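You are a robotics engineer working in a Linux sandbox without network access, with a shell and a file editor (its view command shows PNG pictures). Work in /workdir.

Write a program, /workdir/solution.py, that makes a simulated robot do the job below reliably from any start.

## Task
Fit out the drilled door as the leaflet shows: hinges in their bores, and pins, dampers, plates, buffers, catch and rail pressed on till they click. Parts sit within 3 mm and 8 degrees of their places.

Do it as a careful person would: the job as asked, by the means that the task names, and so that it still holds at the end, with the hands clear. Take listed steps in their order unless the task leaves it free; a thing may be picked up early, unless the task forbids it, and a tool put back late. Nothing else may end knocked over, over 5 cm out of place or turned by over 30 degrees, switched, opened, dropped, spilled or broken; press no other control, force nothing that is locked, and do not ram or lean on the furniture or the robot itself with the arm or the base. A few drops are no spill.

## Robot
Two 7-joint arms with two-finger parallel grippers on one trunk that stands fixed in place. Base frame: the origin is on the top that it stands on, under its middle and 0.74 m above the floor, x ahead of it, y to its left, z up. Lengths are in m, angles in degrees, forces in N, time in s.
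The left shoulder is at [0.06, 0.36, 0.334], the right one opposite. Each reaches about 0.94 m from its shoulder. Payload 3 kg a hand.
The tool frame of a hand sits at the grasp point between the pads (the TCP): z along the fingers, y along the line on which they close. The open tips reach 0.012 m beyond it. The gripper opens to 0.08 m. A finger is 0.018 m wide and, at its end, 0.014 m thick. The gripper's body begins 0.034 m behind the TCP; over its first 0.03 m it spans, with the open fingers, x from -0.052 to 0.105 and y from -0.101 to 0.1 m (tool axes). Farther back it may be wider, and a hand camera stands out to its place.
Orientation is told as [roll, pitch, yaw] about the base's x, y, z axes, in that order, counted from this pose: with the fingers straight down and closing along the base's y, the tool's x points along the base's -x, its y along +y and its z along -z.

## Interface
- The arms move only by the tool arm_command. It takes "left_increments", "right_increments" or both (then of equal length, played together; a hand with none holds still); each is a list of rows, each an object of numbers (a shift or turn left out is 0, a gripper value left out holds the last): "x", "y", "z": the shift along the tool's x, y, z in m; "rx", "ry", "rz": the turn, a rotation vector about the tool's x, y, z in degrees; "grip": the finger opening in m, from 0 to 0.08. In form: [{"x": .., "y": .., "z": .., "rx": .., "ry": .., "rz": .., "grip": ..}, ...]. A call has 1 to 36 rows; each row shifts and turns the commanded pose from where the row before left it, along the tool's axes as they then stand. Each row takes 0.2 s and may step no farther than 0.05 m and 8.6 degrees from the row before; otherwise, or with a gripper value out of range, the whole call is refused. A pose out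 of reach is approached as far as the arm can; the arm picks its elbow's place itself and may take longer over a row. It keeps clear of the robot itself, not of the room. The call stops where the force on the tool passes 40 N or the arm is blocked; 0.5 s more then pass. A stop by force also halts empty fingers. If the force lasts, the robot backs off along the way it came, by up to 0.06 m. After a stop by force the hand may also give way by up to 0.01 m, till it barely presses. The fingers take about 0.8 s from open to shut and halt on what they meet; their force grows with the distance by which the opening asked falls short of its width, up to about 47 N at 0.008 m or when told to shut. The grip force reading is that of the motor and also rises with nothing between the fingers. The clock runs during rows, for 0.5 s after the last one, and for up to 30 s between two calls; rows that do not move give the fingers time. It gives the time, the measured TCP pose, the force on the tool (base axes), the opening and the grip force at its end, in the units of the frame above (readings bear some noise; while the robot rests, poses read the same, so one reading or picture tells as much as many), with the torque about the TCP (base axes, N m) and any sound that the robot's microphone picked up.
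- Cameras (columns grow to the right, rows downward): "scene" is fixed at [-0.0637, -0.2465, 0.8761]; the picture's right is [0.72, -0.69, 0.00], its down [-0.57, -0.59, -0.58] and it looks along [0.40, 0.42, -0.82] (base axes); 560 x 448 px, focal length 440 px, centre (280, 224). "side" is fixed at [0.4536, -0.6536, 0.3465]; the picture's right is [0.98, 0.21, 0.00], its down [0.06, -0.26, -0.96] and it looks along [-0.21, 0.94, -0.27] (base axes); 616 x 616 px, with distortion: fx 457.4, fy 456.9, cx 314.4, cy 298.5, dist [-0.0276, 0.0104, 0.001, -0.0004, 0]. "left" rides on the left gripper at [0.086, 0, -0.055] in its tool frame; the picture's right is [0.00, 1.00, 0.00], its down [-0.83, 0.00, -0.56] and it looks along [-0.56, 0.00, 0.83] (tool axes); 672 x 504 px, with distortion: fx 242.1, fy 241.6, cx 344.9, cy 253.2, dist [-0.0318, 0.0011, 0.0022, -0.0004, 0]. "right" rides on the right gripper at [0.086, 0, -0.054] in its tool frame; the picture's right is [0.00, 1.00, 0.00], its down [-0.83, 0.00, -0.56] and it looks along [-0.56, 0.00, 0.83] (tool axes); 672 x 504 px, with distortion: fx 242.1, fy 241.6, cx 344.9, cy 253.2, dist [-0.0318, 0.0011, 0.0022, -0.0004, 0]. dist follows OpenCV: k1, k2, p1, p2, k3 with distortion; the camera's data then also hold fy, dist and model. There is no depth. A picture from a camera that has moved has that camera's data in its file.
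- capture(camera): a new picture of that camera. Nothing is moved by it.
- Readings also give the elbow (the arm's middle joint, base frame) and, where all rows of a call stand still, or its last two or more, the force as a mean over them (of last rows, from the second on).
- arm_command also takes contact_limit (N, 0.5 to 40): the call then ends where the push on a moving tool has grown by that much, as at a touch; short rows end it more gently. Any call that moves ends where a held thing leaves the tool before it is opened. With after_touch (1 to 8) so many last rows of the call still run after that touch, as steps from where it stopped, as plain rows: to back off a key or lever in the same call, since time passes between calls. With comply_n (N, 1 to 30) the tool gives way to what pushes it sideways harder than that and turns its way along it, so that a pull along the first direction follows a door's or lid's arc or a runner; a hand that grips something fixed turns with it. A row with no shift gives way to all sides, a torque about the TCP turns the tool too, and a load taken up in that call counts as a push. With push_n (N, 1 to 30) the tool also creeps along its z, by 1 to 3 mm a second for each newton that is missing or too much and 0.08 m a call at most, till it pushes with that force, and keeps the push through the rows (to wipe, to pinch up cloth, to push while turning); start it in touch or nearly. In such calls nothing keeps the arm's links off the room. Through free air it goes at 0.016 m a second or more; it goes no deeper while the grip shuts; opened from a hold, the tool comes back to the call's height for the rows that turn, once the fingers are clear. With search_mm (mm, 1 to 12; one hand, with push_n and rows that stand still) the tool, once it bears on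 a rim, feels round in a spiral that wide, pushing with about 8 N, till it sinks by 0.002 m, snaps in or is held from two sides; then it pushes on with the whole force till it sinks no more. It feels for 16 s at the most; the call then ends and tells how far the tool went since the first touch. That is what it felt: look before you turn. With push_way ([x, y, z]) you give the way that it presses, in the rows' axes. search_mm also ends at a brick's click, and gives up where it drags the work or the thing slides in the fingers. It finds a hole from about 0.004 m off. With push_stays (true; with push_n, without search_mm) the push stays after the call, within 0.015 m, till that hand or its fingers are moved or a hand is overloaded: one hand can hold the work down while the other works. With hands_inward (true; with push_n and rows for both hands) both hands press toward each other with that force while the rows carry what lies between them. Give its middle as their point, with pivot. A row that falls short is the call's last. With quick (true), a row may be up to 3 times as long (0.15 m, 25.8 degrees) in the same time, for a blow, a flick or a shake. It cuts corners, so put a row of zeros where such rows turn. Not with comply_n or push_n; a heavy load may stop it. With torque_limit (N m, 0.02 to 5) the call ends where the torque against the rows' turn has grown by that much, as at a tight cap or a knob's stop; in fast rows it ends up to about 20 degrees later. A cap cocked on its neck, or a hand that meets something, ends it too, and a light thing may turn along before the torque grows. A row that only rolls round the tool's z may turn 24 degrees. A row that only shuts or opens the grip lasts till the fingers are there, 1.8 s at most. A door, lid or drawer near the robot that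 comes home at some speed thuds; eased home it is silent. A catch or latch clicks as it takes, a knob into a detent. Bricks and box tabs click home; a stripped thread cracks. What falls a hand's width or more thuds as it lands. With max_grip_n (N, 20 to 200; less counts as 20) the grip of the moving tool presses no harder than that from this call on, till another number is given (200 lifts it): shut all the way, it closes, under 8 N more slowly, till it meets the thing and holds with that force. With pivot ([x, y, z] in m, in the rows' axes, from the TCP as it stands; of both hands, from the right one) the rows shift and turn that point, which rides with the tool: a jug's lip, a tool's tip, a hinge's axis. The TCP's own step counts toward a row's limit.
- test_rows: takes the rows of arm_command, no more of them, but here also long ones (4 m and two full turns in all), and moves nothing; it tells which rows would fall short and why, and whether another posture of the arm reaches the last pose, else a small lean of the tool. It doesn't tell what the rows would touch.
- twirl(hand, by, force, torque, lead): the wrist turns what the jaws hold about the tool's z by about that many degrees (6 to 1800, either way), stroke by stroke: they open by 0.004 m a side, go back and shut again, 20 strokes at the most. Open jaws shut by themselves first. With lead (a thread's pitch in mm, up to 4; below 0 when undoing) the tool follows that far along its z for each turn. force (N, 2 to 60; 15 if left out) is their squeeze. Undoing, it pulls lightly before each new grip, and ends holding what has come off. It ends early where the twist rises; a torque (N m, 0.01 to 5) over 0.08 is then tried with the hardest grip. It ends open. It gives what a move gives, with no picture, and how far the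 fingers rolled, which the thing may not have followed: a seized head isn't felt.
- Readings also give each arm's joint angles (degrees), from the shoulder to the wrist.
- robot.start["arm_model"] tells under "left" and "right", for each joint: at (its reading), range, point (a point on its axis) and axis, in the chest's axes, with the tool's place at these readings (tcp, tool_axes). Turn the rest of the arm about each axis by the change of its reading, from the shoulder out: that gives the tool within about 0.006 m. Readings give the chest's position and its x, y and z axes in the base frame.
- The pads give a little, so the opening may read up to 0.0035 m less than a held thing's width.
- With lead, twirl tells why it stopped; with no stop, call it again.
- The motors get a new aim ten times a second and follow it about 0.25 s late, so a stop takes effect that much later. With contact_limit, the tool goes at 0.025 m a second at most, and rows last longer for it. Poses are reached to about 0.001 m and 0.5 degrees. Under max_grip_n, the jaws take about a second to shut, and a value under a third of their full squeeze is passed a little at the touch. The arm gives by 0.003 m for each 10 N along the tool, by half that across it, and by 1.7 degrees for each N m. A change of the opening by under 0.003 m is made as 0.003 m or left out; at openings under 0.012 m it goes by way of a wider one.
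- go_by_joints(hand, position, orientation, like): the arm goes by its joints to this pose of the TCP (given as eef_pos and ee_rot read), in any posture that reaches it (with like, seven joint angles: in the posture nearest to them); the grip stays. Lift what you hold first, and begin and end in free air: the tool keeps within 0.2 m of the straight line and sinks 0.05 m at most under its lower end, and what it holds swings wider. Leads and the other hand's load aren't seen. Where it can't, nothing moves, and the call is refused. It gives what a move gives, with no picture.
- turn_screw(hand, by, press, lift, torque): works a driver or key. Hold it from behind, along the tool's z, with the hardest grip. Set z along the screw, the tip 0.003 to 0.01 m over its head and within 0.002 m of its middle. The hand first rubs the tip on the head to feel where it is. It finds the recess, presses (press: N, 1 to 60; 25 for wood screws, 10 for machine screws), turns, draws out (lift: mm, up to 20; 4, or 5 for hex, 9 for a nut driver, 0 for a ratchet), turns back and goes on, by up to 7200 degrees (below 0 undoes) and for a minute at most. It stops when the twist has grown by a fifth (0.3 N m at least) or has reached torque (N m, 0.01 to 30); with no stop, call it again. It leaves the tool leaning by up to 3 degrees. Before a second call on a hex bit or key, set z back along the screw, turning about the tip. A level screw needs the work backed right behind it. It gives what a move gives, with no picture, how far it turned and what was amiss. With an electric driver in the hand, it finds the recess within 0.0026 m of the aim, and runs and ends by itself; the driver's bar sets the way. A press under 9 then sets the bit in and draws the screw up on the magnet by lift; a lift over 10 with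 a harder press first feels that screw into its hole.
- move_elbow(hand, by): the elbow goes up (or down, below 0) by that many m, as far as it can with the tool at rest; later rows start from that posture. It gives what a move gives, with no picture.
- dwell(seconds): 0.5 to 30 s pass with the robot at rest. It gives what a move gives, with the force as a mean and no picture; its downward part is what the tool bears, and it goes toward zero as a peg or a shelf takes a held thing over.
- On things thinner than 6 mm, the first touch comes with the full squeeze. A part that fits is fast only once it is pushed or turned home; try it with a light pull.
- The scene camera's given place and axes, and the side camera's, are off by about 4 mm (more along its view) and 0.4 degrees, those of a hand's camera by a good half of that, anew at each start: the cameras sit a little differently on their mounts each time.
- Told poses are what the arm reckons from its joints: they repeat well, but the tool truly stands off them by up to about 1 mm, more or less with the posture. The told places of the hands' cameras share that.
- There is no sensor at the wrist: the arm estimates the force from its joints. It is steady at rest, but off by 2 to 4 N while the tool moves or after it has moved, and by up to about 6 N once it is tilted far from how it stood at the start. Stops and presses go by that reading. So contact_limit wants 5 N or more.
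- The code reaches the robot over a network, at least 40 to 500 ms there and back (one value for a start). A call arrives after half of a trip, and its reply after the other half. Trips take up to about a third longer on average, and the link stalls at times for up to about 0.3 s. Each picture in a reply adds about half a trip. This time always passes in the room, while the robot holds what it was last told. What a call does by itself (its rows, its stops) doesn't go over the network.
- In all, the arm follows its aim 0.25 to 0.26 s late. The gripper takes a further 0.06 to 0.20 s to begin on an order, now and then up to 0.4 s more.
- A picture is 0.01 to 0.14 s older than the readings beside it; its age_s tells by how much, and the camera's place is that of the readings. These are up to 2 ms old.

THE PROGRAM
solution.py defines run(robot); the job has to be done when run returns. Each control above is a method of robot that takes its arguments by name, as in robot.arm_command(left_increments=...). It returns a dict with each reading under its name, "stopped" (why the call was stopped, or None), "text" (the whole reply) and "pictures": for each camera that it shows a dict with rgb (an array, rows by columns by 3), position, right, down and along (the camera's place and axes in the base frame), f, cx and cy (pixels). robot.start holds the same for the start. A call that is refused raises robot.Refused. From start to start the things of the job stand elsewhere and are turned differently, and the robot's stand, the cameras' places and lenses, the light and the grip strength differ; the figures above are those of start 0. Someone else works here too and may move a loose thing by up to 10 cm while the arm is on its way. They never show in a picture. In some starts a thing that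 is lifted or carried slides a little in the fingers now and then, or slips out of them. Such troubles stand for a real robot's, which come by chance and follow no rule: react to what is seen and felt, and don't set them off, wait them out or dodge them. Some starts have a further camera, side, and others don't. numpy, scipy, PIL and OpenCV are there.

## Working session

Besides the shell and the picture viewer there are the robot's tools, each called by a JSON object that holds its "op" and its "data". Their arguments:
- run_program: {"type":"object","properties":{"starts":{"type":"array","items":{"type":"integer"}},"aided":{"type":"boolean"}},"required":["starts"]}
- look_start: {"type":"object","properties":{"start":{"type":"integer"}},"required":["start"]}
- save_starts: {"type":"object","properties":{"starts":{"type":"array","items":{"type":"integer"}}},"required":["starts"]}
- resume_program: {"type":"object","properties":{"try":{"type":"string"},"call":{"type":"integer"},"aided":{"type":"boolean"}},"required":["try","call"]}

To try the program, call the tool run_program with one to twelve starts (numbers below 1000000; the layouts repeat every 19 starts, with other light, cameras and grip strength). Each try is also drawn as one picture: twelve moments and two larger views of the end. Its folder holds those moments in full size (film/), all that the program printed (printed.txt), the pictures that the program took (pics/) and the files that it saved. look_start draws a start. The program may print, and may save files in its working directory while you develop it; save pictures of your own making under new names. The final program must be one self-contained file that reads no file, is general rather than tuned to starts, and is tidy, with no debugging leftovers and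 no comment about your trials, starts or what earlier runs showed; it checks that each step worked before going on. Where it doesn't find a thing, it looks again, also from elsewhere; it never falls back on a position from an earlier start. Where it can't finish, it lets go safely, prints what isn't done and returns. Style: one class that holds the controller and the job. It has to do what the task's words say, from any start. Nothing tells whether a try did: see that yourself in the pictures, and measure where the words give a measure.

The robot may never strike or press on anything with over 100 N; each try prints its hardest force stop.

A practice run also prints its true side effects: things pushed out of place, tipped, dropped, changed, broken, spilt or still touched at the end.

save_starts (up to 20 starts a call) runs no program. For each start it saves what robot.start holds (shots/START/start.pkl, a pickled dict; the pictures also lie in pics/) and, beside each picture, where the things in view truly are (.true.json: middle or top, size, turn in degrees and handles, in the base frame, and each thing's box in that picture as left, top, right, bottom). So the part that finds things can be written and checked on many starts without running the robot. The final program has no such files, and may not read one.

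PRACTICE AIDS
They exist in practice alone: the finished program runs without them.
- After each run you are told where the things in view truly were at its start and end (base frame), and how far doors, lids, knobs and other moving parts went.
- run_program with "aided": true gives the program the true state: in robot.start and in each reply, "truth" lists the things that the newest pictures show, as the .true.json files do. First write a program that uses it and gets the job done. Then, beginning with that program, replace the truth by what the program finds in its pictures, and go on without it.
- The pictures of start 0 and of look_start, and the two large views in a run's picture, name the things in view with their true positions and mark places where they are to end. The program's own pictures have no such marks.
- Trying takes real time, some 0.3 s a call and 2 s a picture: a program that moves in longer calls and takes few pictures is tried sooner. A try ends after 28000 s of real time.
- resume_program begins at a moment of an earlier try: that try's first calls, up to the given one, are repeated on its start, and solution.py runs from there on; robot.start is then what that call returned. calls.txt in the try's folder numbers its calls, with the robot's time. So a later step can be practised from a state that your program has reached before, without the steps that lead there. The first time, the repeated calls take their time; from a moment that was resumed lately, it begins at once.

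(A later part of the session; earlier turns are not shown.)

```bash
cd /workdir; cat dev/src/c_vis.py
```

```text
from b_things import *


# ---------------------------------------------------------------- seeing

def make_view(picture, correction, screens):
    axes = Rotation.from_matrix(np.transpose([picture[key] for key in ("right", "down", "along")])).as_rotvec(degrees=True)
    told = shift(1000 * np.array(picture["position"])) @ turn(axes)
    rgb = picture["rgb"].astype(np.float32)
    smooth = cv2.GaussianBlur(np.log(rgb + 25), (0, 0), 0.9)
    du, dv = (cv2.Sobel(smooth, -1, *order, scale=1 / 8) for order in ((1, 0), (0, 1)))
    tensor = np.dstack([(du * du - dv * dv).mean(2), (2 * du * dv).mean(2)])
    white = np.median(rgb[-50:], axis=(0, 1))
    red, green, blue = np.moveaxis(cv2.GaussianBlur(rgb, (0, 0), 0.7) * (white.mean() / white) + 8, 2, 0)
    hue, tinge = np.log(red / blue), np.log(green * green / red / blue)
    tints = np.dstack([np.minimum((80 - green) / 20, (0.3 - tinge) / 0.15) - np.maximum(abs(hue) - 0.3, 0) * 5,
                       (hue - 0.55) / 0.35, np.minimum(-hue - 0.35, np.log(blue / green)) / 0.25]).clip(0, 1)
    return Record(told=told, pose=told @ correction, rgb=rgb, tensor=tensor, tints=tints, screens=screens,
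                  noise=np.sqrt(np.median(norm(tensor, axis=2))), distortion=picture.get("dist", np.zeros(5)),
                  focus=np.array([picture["f"], picture.get("fy", picture["f"])]),
                  centre=np.array([picture["cx"], picture["cy"]]))


def project(view, points):
    local = (points - view.pose[:3, 3]) @ view.pose[:3, :3]
    x, y = np.moveaxis(np.clip(local[..., :2] / np.maximum(local[..., 2:], 1e-3), -2, 2), -1, 0)
    k1, k2, p1, p2, k3 = view.distortion
    r = x * x + y * y
    gain = 1 + r * (k1 + r * (k2 + r * k3))
    return np.stack([x * gain + 2 * p1 * x * y + p2 * (r + 2 * x * x),
                     y * gain + 2 * p2 * x * y + p1 * (r + 2 * y * y)], -1) * view.focus + view.centre


def sample(image, pixels):
    return cv2.remap(image, pixels.astype(np.float32), None, cv2.INTER_LINEAR)


def in_sight(view, points, screens):
    pixels = project(view, points)
    inside = ((pixels > 6) & (pixels < np.array(view.rgb.shape[1::-1]) - 7)).all(-1)
    eye, screens = view.pose[:3, 3], np.concatenate([view.screens, np.reshape(screens, (-1, 4, 4))])
    if inside.any():
        middle = points[inside].mean(0)
        spread, way = norm(points[inside] - middle, axis=1).max(), eye - middle
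        along = np.clip((screens[:, :3, 3] - middle) @ way / (way @ way), 0, 1)[:, None]
        near = norm(screens[:, :3, 3] - middle - along * way, axis=1) < spread + norm(screens[:, 3, :3], axis=1)
        inside[inside] = ~blocked(points[inside], eye, screens[near])
    return inside


def outline(form, poses, view, screens, every=1):
    """The edge samples of a shape at several poses, and which of them the view shows."""
    eyes = put(inv(poses), view.pose[None, :3, 3])
    edges = [np.broadcast_to(form.edges, (len(poses),) + form.edges.shape)]
    for solid in form.turned:
        x, y, _ = np.moveaxis((eyes - solid[:3, 3]) @ solid[:3, :3], 2, 0)
        flank = line(*np.outer([-1, 1], solid[:3, 2] * solid[3, 2]) + solid[:3, 3], form.step)
        for side in (1, -1):
            angle = np.arctan2(y, x) + side * np.arccos(np.minimum(1, solid[3, 0] / np.hypot(x, y)))
            offset = solid[3, 0] * np.stack([np.cos(angle), np.sin(angle)], 2) @ solid[:3, :2].T
            edges.append(flank + np.pad(offset, ((0, 0), (0, 0), (0, 4))))
    edges = np.concatenate(edges, 1)[:, ::every]
    own = edges[..., :3].reshape(-1, 3)
    shown = ~blocked(own, np.repeat(eyes[:, 0], edges.shape[1], 0), form.solids).reshape(edges.shape[:2])
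    points, ways = put(poses, edges[..., :3]), edges[..., 3:6] @ poses[:, :3, :3].transpose(0, 2, 1)
    shown[shown] = in_sight(view, points[shown], screens)
    pixels = project(view, points)
    normals = unit((project(view, points + ways / 2) - pixels)[..., ::-1] * [1, -1])
    lengths = every * edges[..., 6] * norm(np.cross(ways, unit(view.pose[:3, 3] - points)), axis=2)
    return points, pixels, normals, lengths * shown


def nearest_edges(view, pixels, normals, sigma):
    """For each sample, the offset in pixels of the likeliest picture edge, and the trust in it."""
    steps = np.arange(-2.5 * sigma - 1, 2.5 * sigma + 1.01, 0.5)
    tensor = sample(view.tensor, pixels[:, None] + steps[:, None] * normals[:, None])
    energy = norm(tensor, axis=2) + 1e-12
    u, v = normals.T[..., None]
    aligned = np.maximum((tensor[..., 0] * (u * u - v * v) + tensor[..., 1] * 2 * u * v) / energy, 0)[:, 1:-1]
    before, peak, after = np.sqrt([energy[:, :-2], energy[:, 1:-1], energy[:, 2:]])
    offset = steps[1:-1] + np.clip((before - after) / np.minimum(before - 2 * peak + after, -1e-9) / 4, -0.5, 0.5)
    trust = ((peak >= before) & (peak > after)) * aligned ** 2 * np.exp(-(offset / sigma) ** 2 / 2) / (
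        1 + (3 * view.noise / peak) ** 2)
    best = np.arange(len(pixels)), trust.argmax(1)
    return offset[best], trust[best]


def fit(form, pose, views, screens, slack=(20, 20, 20, 30, 30, 30), sigmas=(3, 2, 1.5, 1.2, 1, 0.8, 0.8),
        pinch=None, calibrate=False):
    """Moves a shape onto the edges in the views.

    Slack is how far it is expected to shift and turn: in the base's axes, or in those of the tool
    that pinches it. With calibrate, the mounting of the camera is corrected too.
    Gives the pose, and the matched and the visible edge length.
    """
    stiffness = 1 / np.square(tuple(slack) + ((4, 4, 6, 0.6, 0.6, 0.6) if calibrate else (1e-4,) * 6))
    total, axes = np.zeros(12), np.eye(3) if pinch is None else pinch[:3, :3]
    for sigma in sigmas:
        pivot = put(pose, form.middle) if pinch is None else put(pinch, 5 * Z)
        matrix, pull, matched, visible = np.diag(stiffness), -stiffness * total, 0, 0
        for view in views:
            edges = outline(form, pose[None], view, screens)
            points, pixels, normals, lengths = (part[edges[3] > 0] for part in edges)
            if len(points):
                offset, trust = nearest_edges(view, pixels, normals, sigma)
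                slope = 10 * ((project(view, points + np.eye(3)[:, None] / 10) - pixels) * normals).sum(2).T
                rows = np.c_[slope @ axes, np.radians(np.cross(points - pivot, slope)) @ axes,
                             -slope @ view.pose[:3, :3],
                             -np.radians(np.cross(points - view.pose[:3, 3], slope)) @ view.pose[:3, :3]]
                matrix += rows.T @ (rows * trust[:, None])
                pull += rows.T @ (trust * offset)
                matched, visible = matched + trust @ lengths, visible + lengths.sum()
        change = np.linalg.solve(matrix, pull)
        total += change
        pose = shift(pivot + axes @ change[:3]) @ turn(axes @ change[3:6]) @ shift(-pivot) @ pose
        for view in views if calibrate else ():
            view.pose = view.pose @ shift(change[6:9]) @ turn(change[9:])
    return pose, matched, visible


def colouring(form, poses, view, screens, nudges=np.zeros((1, 2))):
    """How well the tints in the view agree with the shape's spots, for each pose and each nudge in pixels."""
    score = np.zeros((len(poses), len(nudges)))
    for point, facing, tint in form.spots:
        points = put(poses, [point])[:, 0]
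        faces = (poses[:, :3, :3] @ facing * unit(view.pose[:3, 3] - points)).sum(1) >= 0.25 * norm(facing)
        seen = sample(view.tints, project(view, points)[:, None] + nudges)[..., tint]
        score += (faces & in_sight(view, points, screens))[:, None] * 24 * (seen - 0.65)
    return score


def sharpness(view, point):
    """The view's pixels per mm at a point."""
    return view.focus[0] / norm(view.pose[:3, 3] - point)


def sweep(form, poses, shifts, views, screens, tolerance):
    """A coarse score for each of the poses, moved by each of the small shifts."""
    middle, scores = put(poses, [form.middle]).mean((0, 1)), 0
    for view in views:
        _, pixels, normals, lengths = outline(form, poses, view, screens, every=1 + len(form.edges) // 130)
        nudges = project(view, middle + shifts) - project(view, middle)
        energy = norm(view.tensor, axis=2) + 1e-12
        strength = energy / (energy + (5 * view.noise) ** 2)
        angle = np.arctan2(view.tensor[..., 1], view.tensor[..., 0])
        size = 2 * int(tolerance * sharpness(view, middle) / 2 + 0.5) + 1
        maps = np.array([cv2.blur(cv2.dilate(strength * np.maximum(np.cos(angle - k * np.pi / 4), 0) ** 2,
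                                             np.ones((size, size))), (size, size)) for k in range(8)], np.float32)
        way = np.round(np.arctan2(normals[..., 1], normals[..., 0]) * 8 / np.pi).astype(int) % 8
        i, j = np.nonzero(lengths)
        stride = [1, maps.shape[2]]
        index = way[i, j] * maps[0].size + np.round(pixels[i, j]).astype(int) @ stride
        score = colouring(form, poses, view, screens, nudges)
        for k, nudge in enumerate(np.round(nudges).astype(int) @ stride):
            score[:, k] += np.bincount(i, lengths[i, j] * (maps.take(index + nudge, mode="clip") - 0.45), len(poses))
        scores = scores + score / len(views)
    return scores


def rating(form, pose, views, screens):
    """How strongly the views speak for a shape at a pose, in mm of edge."""
    total = 0
    for view in views:
        _, pixels, normals, lengths = (part[0] for part in outline(form, pose[None], view, screens))
        total += lengths @ (nearest_edges(view, pixels, normals, 1.3)[1] - 0.3)
        total += colouring(form, pose[None], view, screens).item()
    return total / len(views)


def floor(points, solids):
    """The height of the highest of the upright solids under each point."""
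    local = (points - solids[:, None, :3, 3]) @ solids[:, :3, :3]
    under = (abs(local[..., :2]) <= solids[:, 3:, :2]).all(2)
    return (under * (solids[:, 2, 3:] + solids[:, 3, 2:3])).max(0)


def resting_poses(form, spot, supports):
    """Poses in which the shape could rest about a spot: flat, leaning over a step, or stuck in a hole."""
    around = spot + put(turn(Z, np.arange(0, 360, 45)), [[0.8 * form.radius, 0, 0]])[:, 0]
    heights = floor(around, supports)
    downhill = (heights.mean() - heights) @ (around - spot)
    leans = [(np.eye(4), height) for height in np.unique(np.round(np.r_[heights, floor(spot[None], supports)]))]
    if np.ptp(heights) > 3 and not form.shaft:
        leans.append((turn(unit(np.cross(Z, downhill)), 22), heights.min()))
    groups = []
    for down, (lean, height) in product(form.rests, leans):
        upright = np.eye(4)
        upright[:3, :3] = Rotation.align_vectors([-Z], [down])[0].as_matrix()
        is_round = len(form.turned) == 2 and abs(down[2]) == 1
        poses = lean @ turn(Z, np.arange(0, 1 if is_round else 360, 10.0)) @ upright @ shift(-form.middle)
        lowest = put(poses, form.edges[:, :3])[..., 2].min(1)
        groups.append(shift(spot * [1, 1, 0] + np.outer(height - lowest, Z)) @ poses)
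        if form.shaft and down[2] == -1 and height > 20:
            groups += [at(z=-depth) @ groups[-1] for depth in (form.shaft / 2, form.shaft)]
    return groups


def recognise(forms, spot, views, supports, screens, reach=12, coarse=1, hints=()):
    """The likeliest (rating, shape, pose) readings of the thing near a spot, best first."""
    shifts = grid(reach, reach, 2 * coarse).reshape(-1, 3)
    shifts = shifts[norm(shifts, axis=1) <= reach + coarse]
    guesses = []
    for form in forms:
        groups = resting_poses(form, spot, supports)
        scores = sweep(form, np.concatenate(groups), shifts, views, screens, 1.5 * coarse)
        best = []
        for poses, score in zip(groups, np.split(scores, np.cumsum([len(poses) for poses in groups]))):
            for _ in range(min(2, len(poses))):
                i, j = np.unravel_index(score.argmax(), score.shape)
                best.append((score[i, j], form, shift(shifts[j]) @ poses[i]))
                score[np.arange(i - 3, i + 4) % len(score)] = -np.inf
        guesses += sorted(best, key=lambda guess: -guess[0])[:6]
    guesses.sort(key=lambda guess: -guess[0])
    readings = []
    for form, pose in [guess[1:] for guess in guesses[:8 // coarse]] + list(hints):
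        pose = fit(form, pose, views, screens, (3 * coarse, 3 * coarse, 1.5, 4, 4, 8),
                   (5,) * (coarse - 1) + (2.5, 2, 1.5, 1.2, 1))[0]
        readings.append((rating(form, pose, views, screens), form, pose))
    return sorted(readings, key=lambda reading: -reading[0])


def without(view, things, screens):
    """A copy of the view that lacks the edges of known things."""
    known = np.zeros(view.tensor.shape, np.float32)
    for thing in things:
        _, pixels, normals, lengths = (part[0] for part in outline(thing.shape, thing.pose[None], view, screens))
        half = 0.7 * thing.shape.step * sharpness(view, thing.pose[:3, 3]) + 1
        for pixel, (u, v) in zip(pixels[lengths > 0], normals[lengths > 0]):
            ends = np.round([pixel + half * np.array([v, -u]), pixel - half * np.array([v, -u])]).astype(int)
            cv2.line(known, *ends.tolist(), (u * u - v * v, 2 * u * v), 7)
    alike = (known * view.tensor).sum(2, keepdims=True) > 0.5 * norm(view.tensor, axis=2, keepdims=True)
    return Record(**{**vars(view), "tensor": view.tensor * ~alike})


def grid(half_x, half_y, step):
    """A table of level points about the origin."""
    x, y = (step * np.arange(-(half // step), half // step + 1) for half in (half_x, half_y))
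    return np.stack(np.meshgrid(x, y, [0.0], indexing="ij"), -1)[:, :, 0]


def locate(form, guess, reach, views, screens):
    """The pose of a large shape that stands within reach of a guess, and the share of its edges that match."""
    poses = combine(shift(grid(*reach, 24)), guess, turn(Z, np.arange(-12, 13, 3)))
    shifts = grid(8, 8, 8).reshape(-1, 3)
    scores = sweep(form, poses, shifts, views, screens, 9)
    fits = [fit(form, shift(shifts[scores[i].argmax()]) @ poses[i], views, screens, (20, 20, 0.001, 0.001, 0.001, 5),
                (5, 5, 4, 3, 2.5, 2, 1.5, 1.5)) for i in np.argsort(-scores.max(1))[:5]]
    pose, matched, visible = max(fits, key=lambda result: result[1])
    return pose, matched / (visible + 100)


def prominence(points, views, screens):
    """How much each point of a table of points 3 mm apart stands out in all views, by each tint and by edges."""
    total, weights = 0, 0.05
    for view in views:
        energy, way = norm(view.tensor, axis=2), view.pose[:3, 3] - points
        cues = sample(np.dstack([view.tints, energy / (energy + 0.045 ** 2)]), project(view, points))
        weight = (in_sight(view, points.reshape(-1, 3), screens).reshape(way.shape[:2])
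                  * (view.focus[0] * way[..., 2] / (way ** 2).sum(2)) ** 2)[..., None]
        total, weights = total + weight * np.sqrt(cv2.GaussianBlur(cues, (0, 0), 1.2)), weights + weight
    cues = (total / weights) ** 2
    return np.dstack([cv2.GaussianBlur(cues[..., :3], (0, 0), 0.8), cv2.GaussianBlur(cues[..., 3], (0, 0), 3.5)])


def clearest(views, point, screens, count):
    """Those of the views that show a point and what is round it best."""
    around = point + grid(8, 8, 8).reshape(-1, 3)
    worth = np.array([in_sight(view, around, screens).mean() * sharpness(view, point)
                      * unit(view.pose[:3, 3] - point)[2] for view in views])
    return [views[i] for i in np.argsort(-worth)[:count] if worth[i] > 0.4 * worth.max()]


def settled(form, pose, up=Z):
    """The pose, made to lie flat if it nearly does. A plate's ends look alike: its top is taken to point up."""
    if form is PLATE and pose[:3, 2] @ up < 0:
        pose = pose @ form.flip
    for down in -Z, *form.rests:
        lean = np.cross(pose[:3, :3] @ unit(down), -Z)
        if pose[2, :3] @ unit(down) < -0.995:
            pivot = put(pose, form.middle)
            return shift(pivot) @ turn(np.degrees(lean)) @ shift(-pivot) @ pose
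    return pose


def discover(points, ground, views, supports, screens):
    """The (rating, shape, pose) of the small parts that the views show on the given ground."""
    readings = []
    kinds = ([PIN], [BUFFER], [CATCH], [HINGE, DAMPER, PLATE])
    for forms, score, least in zip(kinds, np.moveaxis(prominence(points, views, screens), 2, 0), (0.27, 0.3, 0.15, 0.27)):
        score = score * ground
        peaks = (score == cv2.dilate(score, np.ones((7, 7)))) & (score > least)
        for spot, peak in zip(points[peaks], score[peaks]):
            best = clearest(views, spot, screens, 4)
            found = recognise(forms, spot, best, supports, screens, 0.3 * forms[0].radius + 4)[:1] if best else []
            readings += found
    parts = []
    for rated, form, pose in sorted(readings, key=lambda reading: -reading[0]):
        if rated > form.evidence and all(clearance(place(pose, form.solids), place(other_pose, other.solids))
                                             > (-0.5 if other.shaft else 3) for _, other, other_pose in parts):
            parts.append((rated, form, settled(form, pose)))
    return parts
```

```bash
cd /workdir; sed -n 1,400p dev/src/d_ctl.py
```

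```text
from c_vis import *

# ---------------------------------------------------------------- the controller and the job

CAMERA = at(86, 0, -55) @ turn(Y, -34) @ turn(Z, 90)
STAND_OFF, HOVER = 35, 14
SIDEWAYS_GIVE = 0.15


def ceiling(height):
    """The space under a height, for the arms to keep out of while it is not known what stands there."""
    return box(0, 900, -1000, 1000, 0, height)


def tilt(poses):
    """How far the tools point away from straight down."""
    return np.degrees(np.arccos(np.clip(-poses[..., 2, 2], -1, 1)))


def crowding(gap, least, scale):
    """The cost of coming this close to something."""
    return np.where(gap > least, 3 * np.exp((least - np.maximum(gap, least)) / scale), np.inf)


def centre(thing):
    return put(thing.pose, thing.shape.middle)


class DoorFitter:
    def __init__(self, robot):
        self.robot = robot
        self.random = np.random.default_rng(0)
        self.arms, self.fixed = [], [TABLE, *TRUNK]
        for name, model in robot.start["arm_model"].items():
            sign = np.sign(model["axis"][0][2])
            shoulder = 1000 * np.add(robot.start["chest position"], model["point"][1])
            self.arms.append(Record(name=name, signs=np.array([sign, 1] * 3 + [sign]), limits=np.array(model["range"]),
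                                    shoulder=shoulder, side=np.sign(shoulder[1]), correction=np.eye(4), load=None,
                                    parked=np.array([-45, -30, 0, 141, 0, 69, 0.0]), refused=[], balks=0))
            foot = shift(shoulder * [1, 1, 0])
            self.fixed += [cylinder(66, 0, 280, foot), cylinder(98, 0, 150, foot), box(-160, -40, -95, 95, 0, 120, foot)]
        self.unknown = ceiling(290)
        self.board = self.door = self.leaflet = None
        self.parts, self.mislaid, self.doubts = [], [], []
        self.seats = [Record(shape=form, pose=pose, part=None, done=False, steps=0) for form, pose in SEATS]
        self.door_in_doubt = False
        self.clicks = self.snags = 0
        self.note(robot.start)

    # ------------------------------------------------------------ what is where

    def things(self, *but):
        return [thing for thing in (self.board, self.door, self.leaflet, *self.parts)
                if thing and not any(thing is one for one in but)]

    def scenery(self, *but):
        return np.concatenate([self.fixed] + [place(thing.pose, thing.shape.solids) for thing in self.things(*but)])

    def supports(self):
        return np.concatenate([[TABLE]] + [place(thing.pose, thing.shape.solids) for thing in (self.board, self.door)])

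    def other(self, arm):
        return self.arms[arm is self.arms[0]]

    def body(self, arm):
        upper, lower, _ = arm_solids(arm, arm.joints)
        return np.concatenate([upper, lower, place(arm.pose, hand_solids(arm.opening))])

    def add_part(self, form, pose, score):
        self.parts.append(Record(shape=form, pose=pose, rating=score, seat=None, tries=0, moves=0))
        self.log("found", form.name, centre(self.parts[-1]), score)
        return self.parts[-1]

    def relocate(self, thing, pose):
        for part in self.parts if thing is self.door else ():
            if part.seat:
                part.pose = pose @ inv(thing.pose) @ part.pose
        thing.pose = pose

    def lose(self, part):
        """Forgets a part and marks the place for a new look."""
        self.parts = [one for one in self.parts if one is not part]
        self.mislaid.append(centre(part) * [1, 1, 0])
        self.unseat(part)

    def unseat(self, part):
        if part.seat:
            part.seat.part, part.seat.done, part.seat = None, False, None

    def note(self, reply):
        for arm in self.arms:
            roll, pitch, yaw = reply[arm.name + "_ee_rot"]
            pose = (shift(1000 * np.array(reply[arm.name + "_eef_pos"]))
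                    @ turn(Z, yaw) @ turn(Y, pitch) @ turn(X, roll) @ DOWN)
            if arm.load:
                arm.load.pose = pose @ inv(arm.pose) @ arm.load.pose
            arm.pose = pose
            arm.joints = np.array(reply[arm.name + "_joint angles"])
            arm.opening = 1000 * reply[arm.name + "_finger_gap"]
            arm.force = np.array(reply[arm.name + "_contact_force"])
        self.clicks += sum(row.count("snap") + row.count("click") for row in reply["text"].splitlines()
                           if row.startswith("heard"))
        for arm in self.arms:
            if arm.load and arm.opening < 1.5:
                part, arm.load = arm.load, None
                self.lose(part)
                raise Setback("the %s has slipped away" % part.shape.name)
        return reply

    # ------------------------------------------------------------ moving

    def command(self, arm, rows, **options):
        return self.note(self.robot.arm_command(**{arm.name + "_increments": rows}, **options))

    def glide(self, arm, goal, step=15, **options):
        """Moves the tool in a straight line; tells whether the move ran to its end."""
        change = inv(arm.pose) @ goal
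        spin = turn_vector(change)
        count = int(max(norm(change[:3, 3]) / step, norm(spin) / 6)) + 1
        rows = [dict(zip(("x", "y", "z", "rx", "ry", "rz"),
                         np.r_[put(turn(spin, -i / count), change[:3, 3]) / 1000 / count, spin / count].tolist()))
                for i in range(count)]
        return not self.command(arm, rows, **options)["stopped"]

    def shun(self, arm, joints):
        """Notes a posture that the arm will not take."""
        arm.refused = arm.refused[-5:] + [joints]

    def steer(self, arm, goal):
        """Brings the tool precisely to a pose close by, through free air."""
        for tolerance in 0.4, 0.6, 0.8:
            self.glide(arm, goal)
            if norm((arm.pose - goal)[:2, 3]) < tolerance:
                return
        if norm((arm.pose - goal)[:3, 3]) > 2:
            self.shun(arm, arm.joints)
            raise Setback("the hand does not get where it should")

    def lift(self, arm, height):
        if height > 0:
            self.glide(arm, at(z=height) @ arm.pose)

    def grip(self, arm, opening):
        self.command(arm, [{"grip": float(min(opening, 80)) / 1000}])

    def spread(self, arm):
        """Opens the fingers out of the camera's view, well above the table."""
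        if arm.opening < 70 and not arm.load:
            self.lift(arm, 115 - arm.pose[2, 3])
            self.grip(arm, 80)

    def carried(self, arm):
        """The solids of the hand and its load, in the tool's frame."""
        load = [place(inv(arm.pose) @ arm.load.pose, arm.load.shape.solids)] if arm.load else []
        return np.concatenate([hand_solids(arm.opening), *load])

    def gateway(self, arm, pose, like, rise=0):
        """Where a free, straight way up from a tool pose leaves the low space, and the joint angles there."""
        carried = self.carried(arm)
        if not rise and not 0 < -clearance(place(pose, carried), self.unknown) < 150:
            return pose, None
        slants = np.vstack([Z, unit(Z / 10 - pose[:3, 2]), (turn(Z, np.arange(0, 360, 45)) @ turn(Y, 20))[:, :3, 2],
                            unit(Z + self.random.uniform(-1, 1, (60, 3)) * [1, 1, 0])])
        spins = self.random.normal(0, 14, slants.shape) * (np.arange(len(slants)) >= 10)[:, None]
        depth = -clearance(place(pose @ turn(spins), carried), self.unknown)
        moves = slants * (np.clip(depth, rise, 160)[:, None] + 4) / np.maximum(slants[:, 2:], 0.55)
        trails = shift(np.linspace(0, moves, 9, axis=1)) @ pose @ turn(np.linspace(0, spins, 9, axis=1))
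        gaps = clearance(place(trails, carried), [*self.scenery(arm.load), *self.body(self.other(arm))])
        joints, cost = best_postures(arm, trails[:, -1], like, pull=0.03)
        cost += (3 * np.exp(-gaps[:, 1:].min(1) / 4) + 3 * np.exp(-gaps[:, -1] / 8) + 5 * (1 - slants[:, 2])
                 + norm(spins, axis=1) / 12 + spins.any(1))
        return trails[cost.argmin(), -1], joints[cost.argmin()] if np.isfinite(cost.min()) else None

    def room(self, arm, joints):
        """The clearance of the arm and its load at each of these joint angles: from things and from the unknown."""
        upper, lower, tool = arm_solids(arm, joints)
        lower, partner = np.concatenate([lower, place(tool, self.carried(arm))], 1), self.body(self.other(arm))
        known = clearance(lower, np.concatenate([self.scenery(arm.load), partner]))
        return np.array([np.minimum(known, clearance(upper, [*partner, *TRUNK])), clearance(lower, self.unknown)])

    def passable(self, arm, start, end):
        """Whether the direct way keeps well clear of things, and leaves and enters the low space steeply."""
        joints = np.linspace(start, end, int(abs(end - start).max() / 1.5) + 4)
        if any(abs(joints[3:] - refused).max(1).min() < min(8, abs(start - refused).max()) for refused in arm.refused):
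            return False
        if arm.balks < 2 and slackness(joints).min() < min(slackness(start) - 2, slackness(end) - 2, 17):
            return False
        spots, room = arm_frames(arm, joints)[-1][:, :2, 3], self.room(arm, joints)
        needed = [room[:, [i]] + [norm(joints - joints[i], axis=1) / 2, 2 * norm(spots - spots[i], axis=1) - 30]
                  for i in (0, -1)]
        return (room > np.minimum(np.minimum(*needed), [[20], [0]]) - 1.5).all()

    def route(self, arm, goal):
        """Joint angles to pass through on a free and low way to the goal, or None."""
        if self.passable(arm, arm.joints, goal):
            return [goal]
        ends = np.array([arm.joints, goal])
        tools = arm_frames(arm, ends)[-1]
        raised = combine(shift(np.outer([25, 50, 80, 120, 200], Z)), tools)
        backed = (tools @ shift(np.outer([40, 100], -Z))[:, None]).reshape(-1, 4, 4)
        spots = self.random.uniform([250, -350, 120], [480, 350, 400], (60, 3)) + arm.shoulder * Y / 2
        aloft = shift(spots) @ turn(Z, self.random.uniform(-150, 150, 60)) @ DOWN
        between = np.linspace(*ends, 7)[1:-1].repeat(8, 0) + self.random.normal(0, 8, (40, 7))
        arched = arm_frames(arm, between)[-1]
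        arched[:, 2, 3] = np.maximum(arched[:, 2, 3], self.random.uniform(130, 330, 40))
        nodes, cost = best_postures(arm, np.concatenate([raised, backed, aloft, arched]),
                                    np.concatenate([np.tile(ends, (37, 1)), between]), pull=0.05)
        nodes = nodes[np.isfinite(cost) & (slackness(nodes) > 17)]
        bent = np.concatenate([nodes[:10], np.linspace(*ends, 9)])
        bent = bent[(bent[:, 5] < 20) & (abs(bent[:, 4]) > 60)]
        bent[:, 5] = 20
        nodes = np.concatenate([nodes, bent])
        nodes = np.concatenate([ends, nodes[(self.room(arm, nodes).T > [10, 0]).all(1)]])
        toll = np.minimum(10 * strain_of(arm, nodes), 200) + arm_frames(arm, nodes)[-1][:, 2, 3] / (4 if arm.load else 20)
        queue, reached = [(0, 0, [0])], set()
        while queue:
            _, spent, path = heapq.heappop(queue)
            if path[-1] in reached or len(path) > 1 and not self.passable(arm, *nodes[path[-2:]]):
                continue
            if path[-1] == 1:
                return list(nodes[path[1:]])
            reached.add(path[-1])
            for i in set(range(len(nodes))) - reached if len(path) < 6 else ():
                total = spent + norm(nodes[i] - nodes[path[-1]]) + toll[i] * (i != 1)
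                heapq.heappush(queue, (total + norm(nodes[i] - goal), total, path + [i]))

    def swing(self, arm, goal):
        """Goes straight to these joint angles in short legs; tells whether it arrived."""
        for joints in np.linspace(arm.joints, goal, int(abs(goal - arm.joints)[:6].max() / 55) + 2)[1:]:
            tool = arm_frames(arm, joints)[-1]
            angles = Rotation.from_matrix((tool @ DOWN)[:3, :3]).as_euler("xyz", degrees=True)
            try:
                reply = self.note(self.robot.go_by_joints(hand=arm.name, position=(tool[:3, 3] / 1000).tolist(),
                                                          orientation=angles.tolist(), like=joints.tolist()))
            except self.robot.Refused:
                self.shun(arm, joints)
                return False
            if reply["stopped"] or abs(arm.joints - joints).max() > 40:
                return False
        return True

    def travel(self, arm, goal):
        """Goes to these joint angles round all that is known; tells whether it arrived."""
        way_out, joints = self.gateway(arm, arm.pose, arm.joints, rise=50 * (arm.balks == 3))
        if joints is not None:
            self.glide(arm, way_out, step=20)
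        route = self.route(arm, goal)
        arrived = bool(route) and all(self.swing(arm, joints) for joints in route)
        arm.balks = 0 if arrived else arm.balks % 3 + 1
        return arrived

    def go_above(self, arm, pose, like=None):
        """Goes to where the straight way down to a pose begins; tells whether any of that way is left."""
        for _ in range(3):
            joints, cost = best_postures(arm, pose[None], *((arm.joints, 0) if like is None else (like, 0.1)))
            entry = self.gateway(arm, pose, joints[0])[1]
            if np.isfinite(cost[0]) and self.travel(arm, joints[0] if entry is None else entry):
                return entry is not None
        raise Setback("no free way for the %s arm" % arm.name)

    def go_to(self, arm, pose, like=None):
        if self.go_above(arm, pose, like) and not self.glide(arm, pose):
            raise Setback("the %s hand is stopped on its way" % arm.name)

    def go_near(self, arm, pose, like):
        """Goes straight to a pose if that is a short, free way, and else through the open space."""
        change = inv(arm.pose) @ pose
        trail = arm.pose @ shift(np.linspace(0, change[:3, 3], 12)) @ turn(np.linspace(0, turn_vector(change), 12))
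        gaps = clearance(place(trail, self.carried(arm)), self.scenery(arm.load))
        if norm(change[:3, 3]) > 110 or abs(like - arm.joints).max() > 50 or gaps.min() < min(gaps[0], gaps[-1], 6) - 1:
            self.go_to(arm, pose, like)
        else:
            self.glide(arm, pose)

    def park(self, arm):
        if abs(arm.joints - arm.parked).max() > 10:
            self.go_to(arm, arm_frames(arm, arm.parked)[-1], arm.parked)

    # ------------------------------------------------------------ looking

    def capture(self, arm):
        picture = self.robot.capture(camera=arm.name)["pictures"][arm.name]
        own = self.body(arm)
        own = own[norm(own[:, :3, 3] - put(arm.pose, CAMERA[:3, 3]), axis=1) > 50]
        return make_view(picture, arm.correction, np.concatenate([own, self.body(self.other(arm))]))

    def observe(self, arm, points, distance, count, target=None):
        """Takes pictures that show the points from about that distance and from different sides."""
        screens = np.concatenate([self.scenery(target), self.body(self.other(arm))])
        views, draw, size = [], self.random.uniform, 300
        while len(views) < count and size < 3000:
            tools = turn(Z, draw(-180, 180, size)) @ DOWN @ turn(Y, draw(-25, 45, size)) @ turn(X, draw(-20, 20, size))
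            bearing = unit(np.c_[draw(-0.5, 0.5, size), draw(-0.45, 0.1, size), np.ones(size)])
            aim = put(CAMERA, bearing * distance * draw(0.9, 1.1 + size / 3000, (size, 1)))
            tools = shift(self.random.choice(points, size)) @ tools @ shift(-aim)
            hands = place(tools, hand_solids(arm.opening))
            tools = tools[(clearance(hands, screens) >= 20) & (clearance(hands, self.unknown) > 2)]
            joints, cost = best_postures(arm, tools, arm.joints, pull=0.008)
            local = put(inv(tools @ CAMERA), points)
            worth = (abs(local[..., 0]) < 1.1 * local[..., 2]) & (abs(local[..., 1] / local[..., 2] + 0.35) < 0.55)
            worth = worth * np.minimum(1, distance / norm(local, axis=2)) ** 2
            eyes = (tools @ CAMERA)[:, None, :3, 3] + 0 * points
            for view in views:
                alike = (unit(eyes - points) * unit(view.pose[:3, 3] - points)).sum(2)
                near = np.minimum(1, distance / norm(view.pose[:3, 3] - points, axis=1)) ** 2
                worth *= 1 - in_sight(view, points, screens) * near * (0.4 + 0.55 * np.exp(4 * (alike - 1)))
            for i in np.nonzero(np.isfinite(cost))[0]:
                worth[i] *= ~blocked(points, eyes[i], screens)
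            cost -= 3 * np.log(worth.mean(1) + 1e-9)
            order = np.argsort(cost)[:40]
            order = order[cost[order] < 40]
            if any(self.travel(arm, joints[i]) for i in order[self.room(arm, joints[order])[0] > 12][:4]):
                views.append(self.capture(arm))
            else:
                size *= 3
        if not views:
            raise Setback("no place to look from")
        return views

    def close_views(self, arm, part, count):
        """Pictures of a part from near by, without the edges of other things."""
        views = self.observe(arm, centre(part) + grid(6, 6, 6).reshape(-1, 3)[::2] + 3 * Z, 150, count, part)
        return [without(view, self.things(part), self.scenery()) for view in views]

    def refit(self, thing, views, slack=(3, 3, 0.3, 0.02, 0.02, 1), sigmas=(4, 3, 2, 1.5, 1, 0.8), pinch=None):
        """Corrects a thing's pose by these views; tells whether they agree that it is there."""
        pose, matched, visible = fit(thing.shape, thing.pose, views, self.scenery(thing), slack, sigmas, pinch)
        self.log("refit", thing.shape.name, (pose - thing.pose)[:3, 3], turn_vector(pose @ inv(thing.pose)), matched, visible)
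        if matched < (0.45 if thing is self.door else 0.3) * (visible - 20):
            return False
        self.relocate(thing, pose)
        return True

    def find_workplace(self):
        """Finds the board, the door and the leaflet from above."""
        for arm in self.arms:
            self.lift(arm, 350 - arm.pose[2, 3])
        views = []
        for x, y in ((330, 150), (390, 0), (360, 300)):
            for arm in self.arms:
                self.park(self.other(arm))
                self.go_to(arm, at(x, y * arm.side, 380) @ DOWN)
                views.append(self.capture(arm))
            board = locate(BOARD, at(310, 0, 9), (72, 336), views, ())
            door = locate(DOOR, board[0] @ at(z=18), (48, 48), views, ())
            leaflet = locate(LEAFLET, board[0] @ at(170, 0, -9), (72, 120), views, ())
            self.log("workplace", [(pose[:3, 3], turn_vector(pose)[2].round(1), round(share, 2)) for pose, share in (board, door, leaflet)])
            if min(board[1], door[1], leaflet[1]) > 0.3:
                self.board, self.door, self.leaflet = (Record(shape=form, pose=found[0]) for form, found in (
                    (BOARD, board), (DOOR, door), (LEAFLET, leaflet)))
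                self.unknown = ceiling(88)
                self.fixed += [box(-400, 600, 650 * side, 1100 * side, -9, 150, board[0]) for side in (1, -1)]
                return
        raise Setback("the door is not to be seen")

    def calibrate(self, arm):
        """Learns how the camera sits on the hand, by turning the hand above the door."""
        self.park(self.other(arm))
        poses = combine(self.door.pose, shift(grid(20, 90, 20) + 105 * Z), turn(Z, np.arange(0, 360, 45)), DOWN)
        joints, cost = best_postures(arm, poses, arm.joints, pull=0)
        turns = np.repeat(joints[np.argsort(cost)[:60], None], 4, 1)
        turns[..., 6] = arm.limits[6].mean() + np.array([-130, -45, 45, 130])
        room = self.room(arm, turns.reshape(-1, 7))[0].reshape(-1, 4)
        views = [self.capture(arm) for joints in turns[(room > 15).sum(1).argmax()]
                 if self.room(arm, joints[None])[0, 0] > 15 and self.travel(arm, joints)]
        pose, matched, visible = fit(DOOR, self.door.pose, views, self.scenery(self.door), (20, 20, 0.001, 0.2, 0.2, 5),
                                     (6, 5, 4, 3, 2, 1.5, 1, 1, 0.8, 0.8), calibrate=True)
        if len(views) < 3 or matched < 0.4 * visible:
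            raise Setback("the %s camera cannot be calibrated" % arm.name)
        arm.correction = inv(views[0].told) @ views[0].pose
        self.door.pose = shift(pose[:3, 3]) @ turn(Z, turn_vector(pose)[2])
        self.log("calibrated", len(views), matched / visible, pose[:3, 3], turn_vector(pose), arm.correction[:3, 3], turn_vector(arm.correction) * 10)

    def survey(self, arm, middle, reach, count):
        """Looks over an area afresh and notes the loose parts in it."""
        self.park(self.other(arm))
        self.spread(arm)
        points = grid(*reach, 3) + middle
        points[..., 2] = floor(points.reshape(-1, 3), self.supports()).reshape(points.shape[:2]) + 7
        ground = clearance(place(shift(points), [cylinder(1, 0, 1)]),
                           [*self.fixed[1:], *place(self.leaflet.pose, LEAFLET.solids)], 8.0) > 6
        views = self.observe(arm, points[::14, ::14][ground[::14, ::14]] + 15 * Z, 250, count)
        for thing in self.board, self.door, self.leaflet:
            self.refit(thing, views, (3, 3, 0.001, 0.001, 0.001, 1))
        self.parts = [part for part in self.parts
                      if part.seat or (abs(centre(part) - middle)[:2] > np.subtract(reach, 15)).any()]
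        if not any(part.shape is RAIL for part in self.parts):
            self.find_rail(views, points[8::16, 8::16][ground[8::16, 8::16]])
        screens = self.scenery()
        views = [without(view, self.things(), screens) for view in views]
        for rated, form, pose in discover(points, ground, views, self.supports(), screens):
            if all(clearance(place(pose, form.solids), place(part.pose, part.shape.solids)) > -1 for part in self.parts):
                self.add_part(form, pose, rated)

    def find_rail(self, views, spots):
        """Looks for the rail in its rack, and else lying about the spots."""
        rail = self.add_part(RAIL, self.board.pose @ at(0, -315, 5) @ turn(Z, 90), 0)
        if self.refit(rail, views, (1, 1, 0.5, 1, 1, 0.5)):
            return
        self.parts.pop()
```

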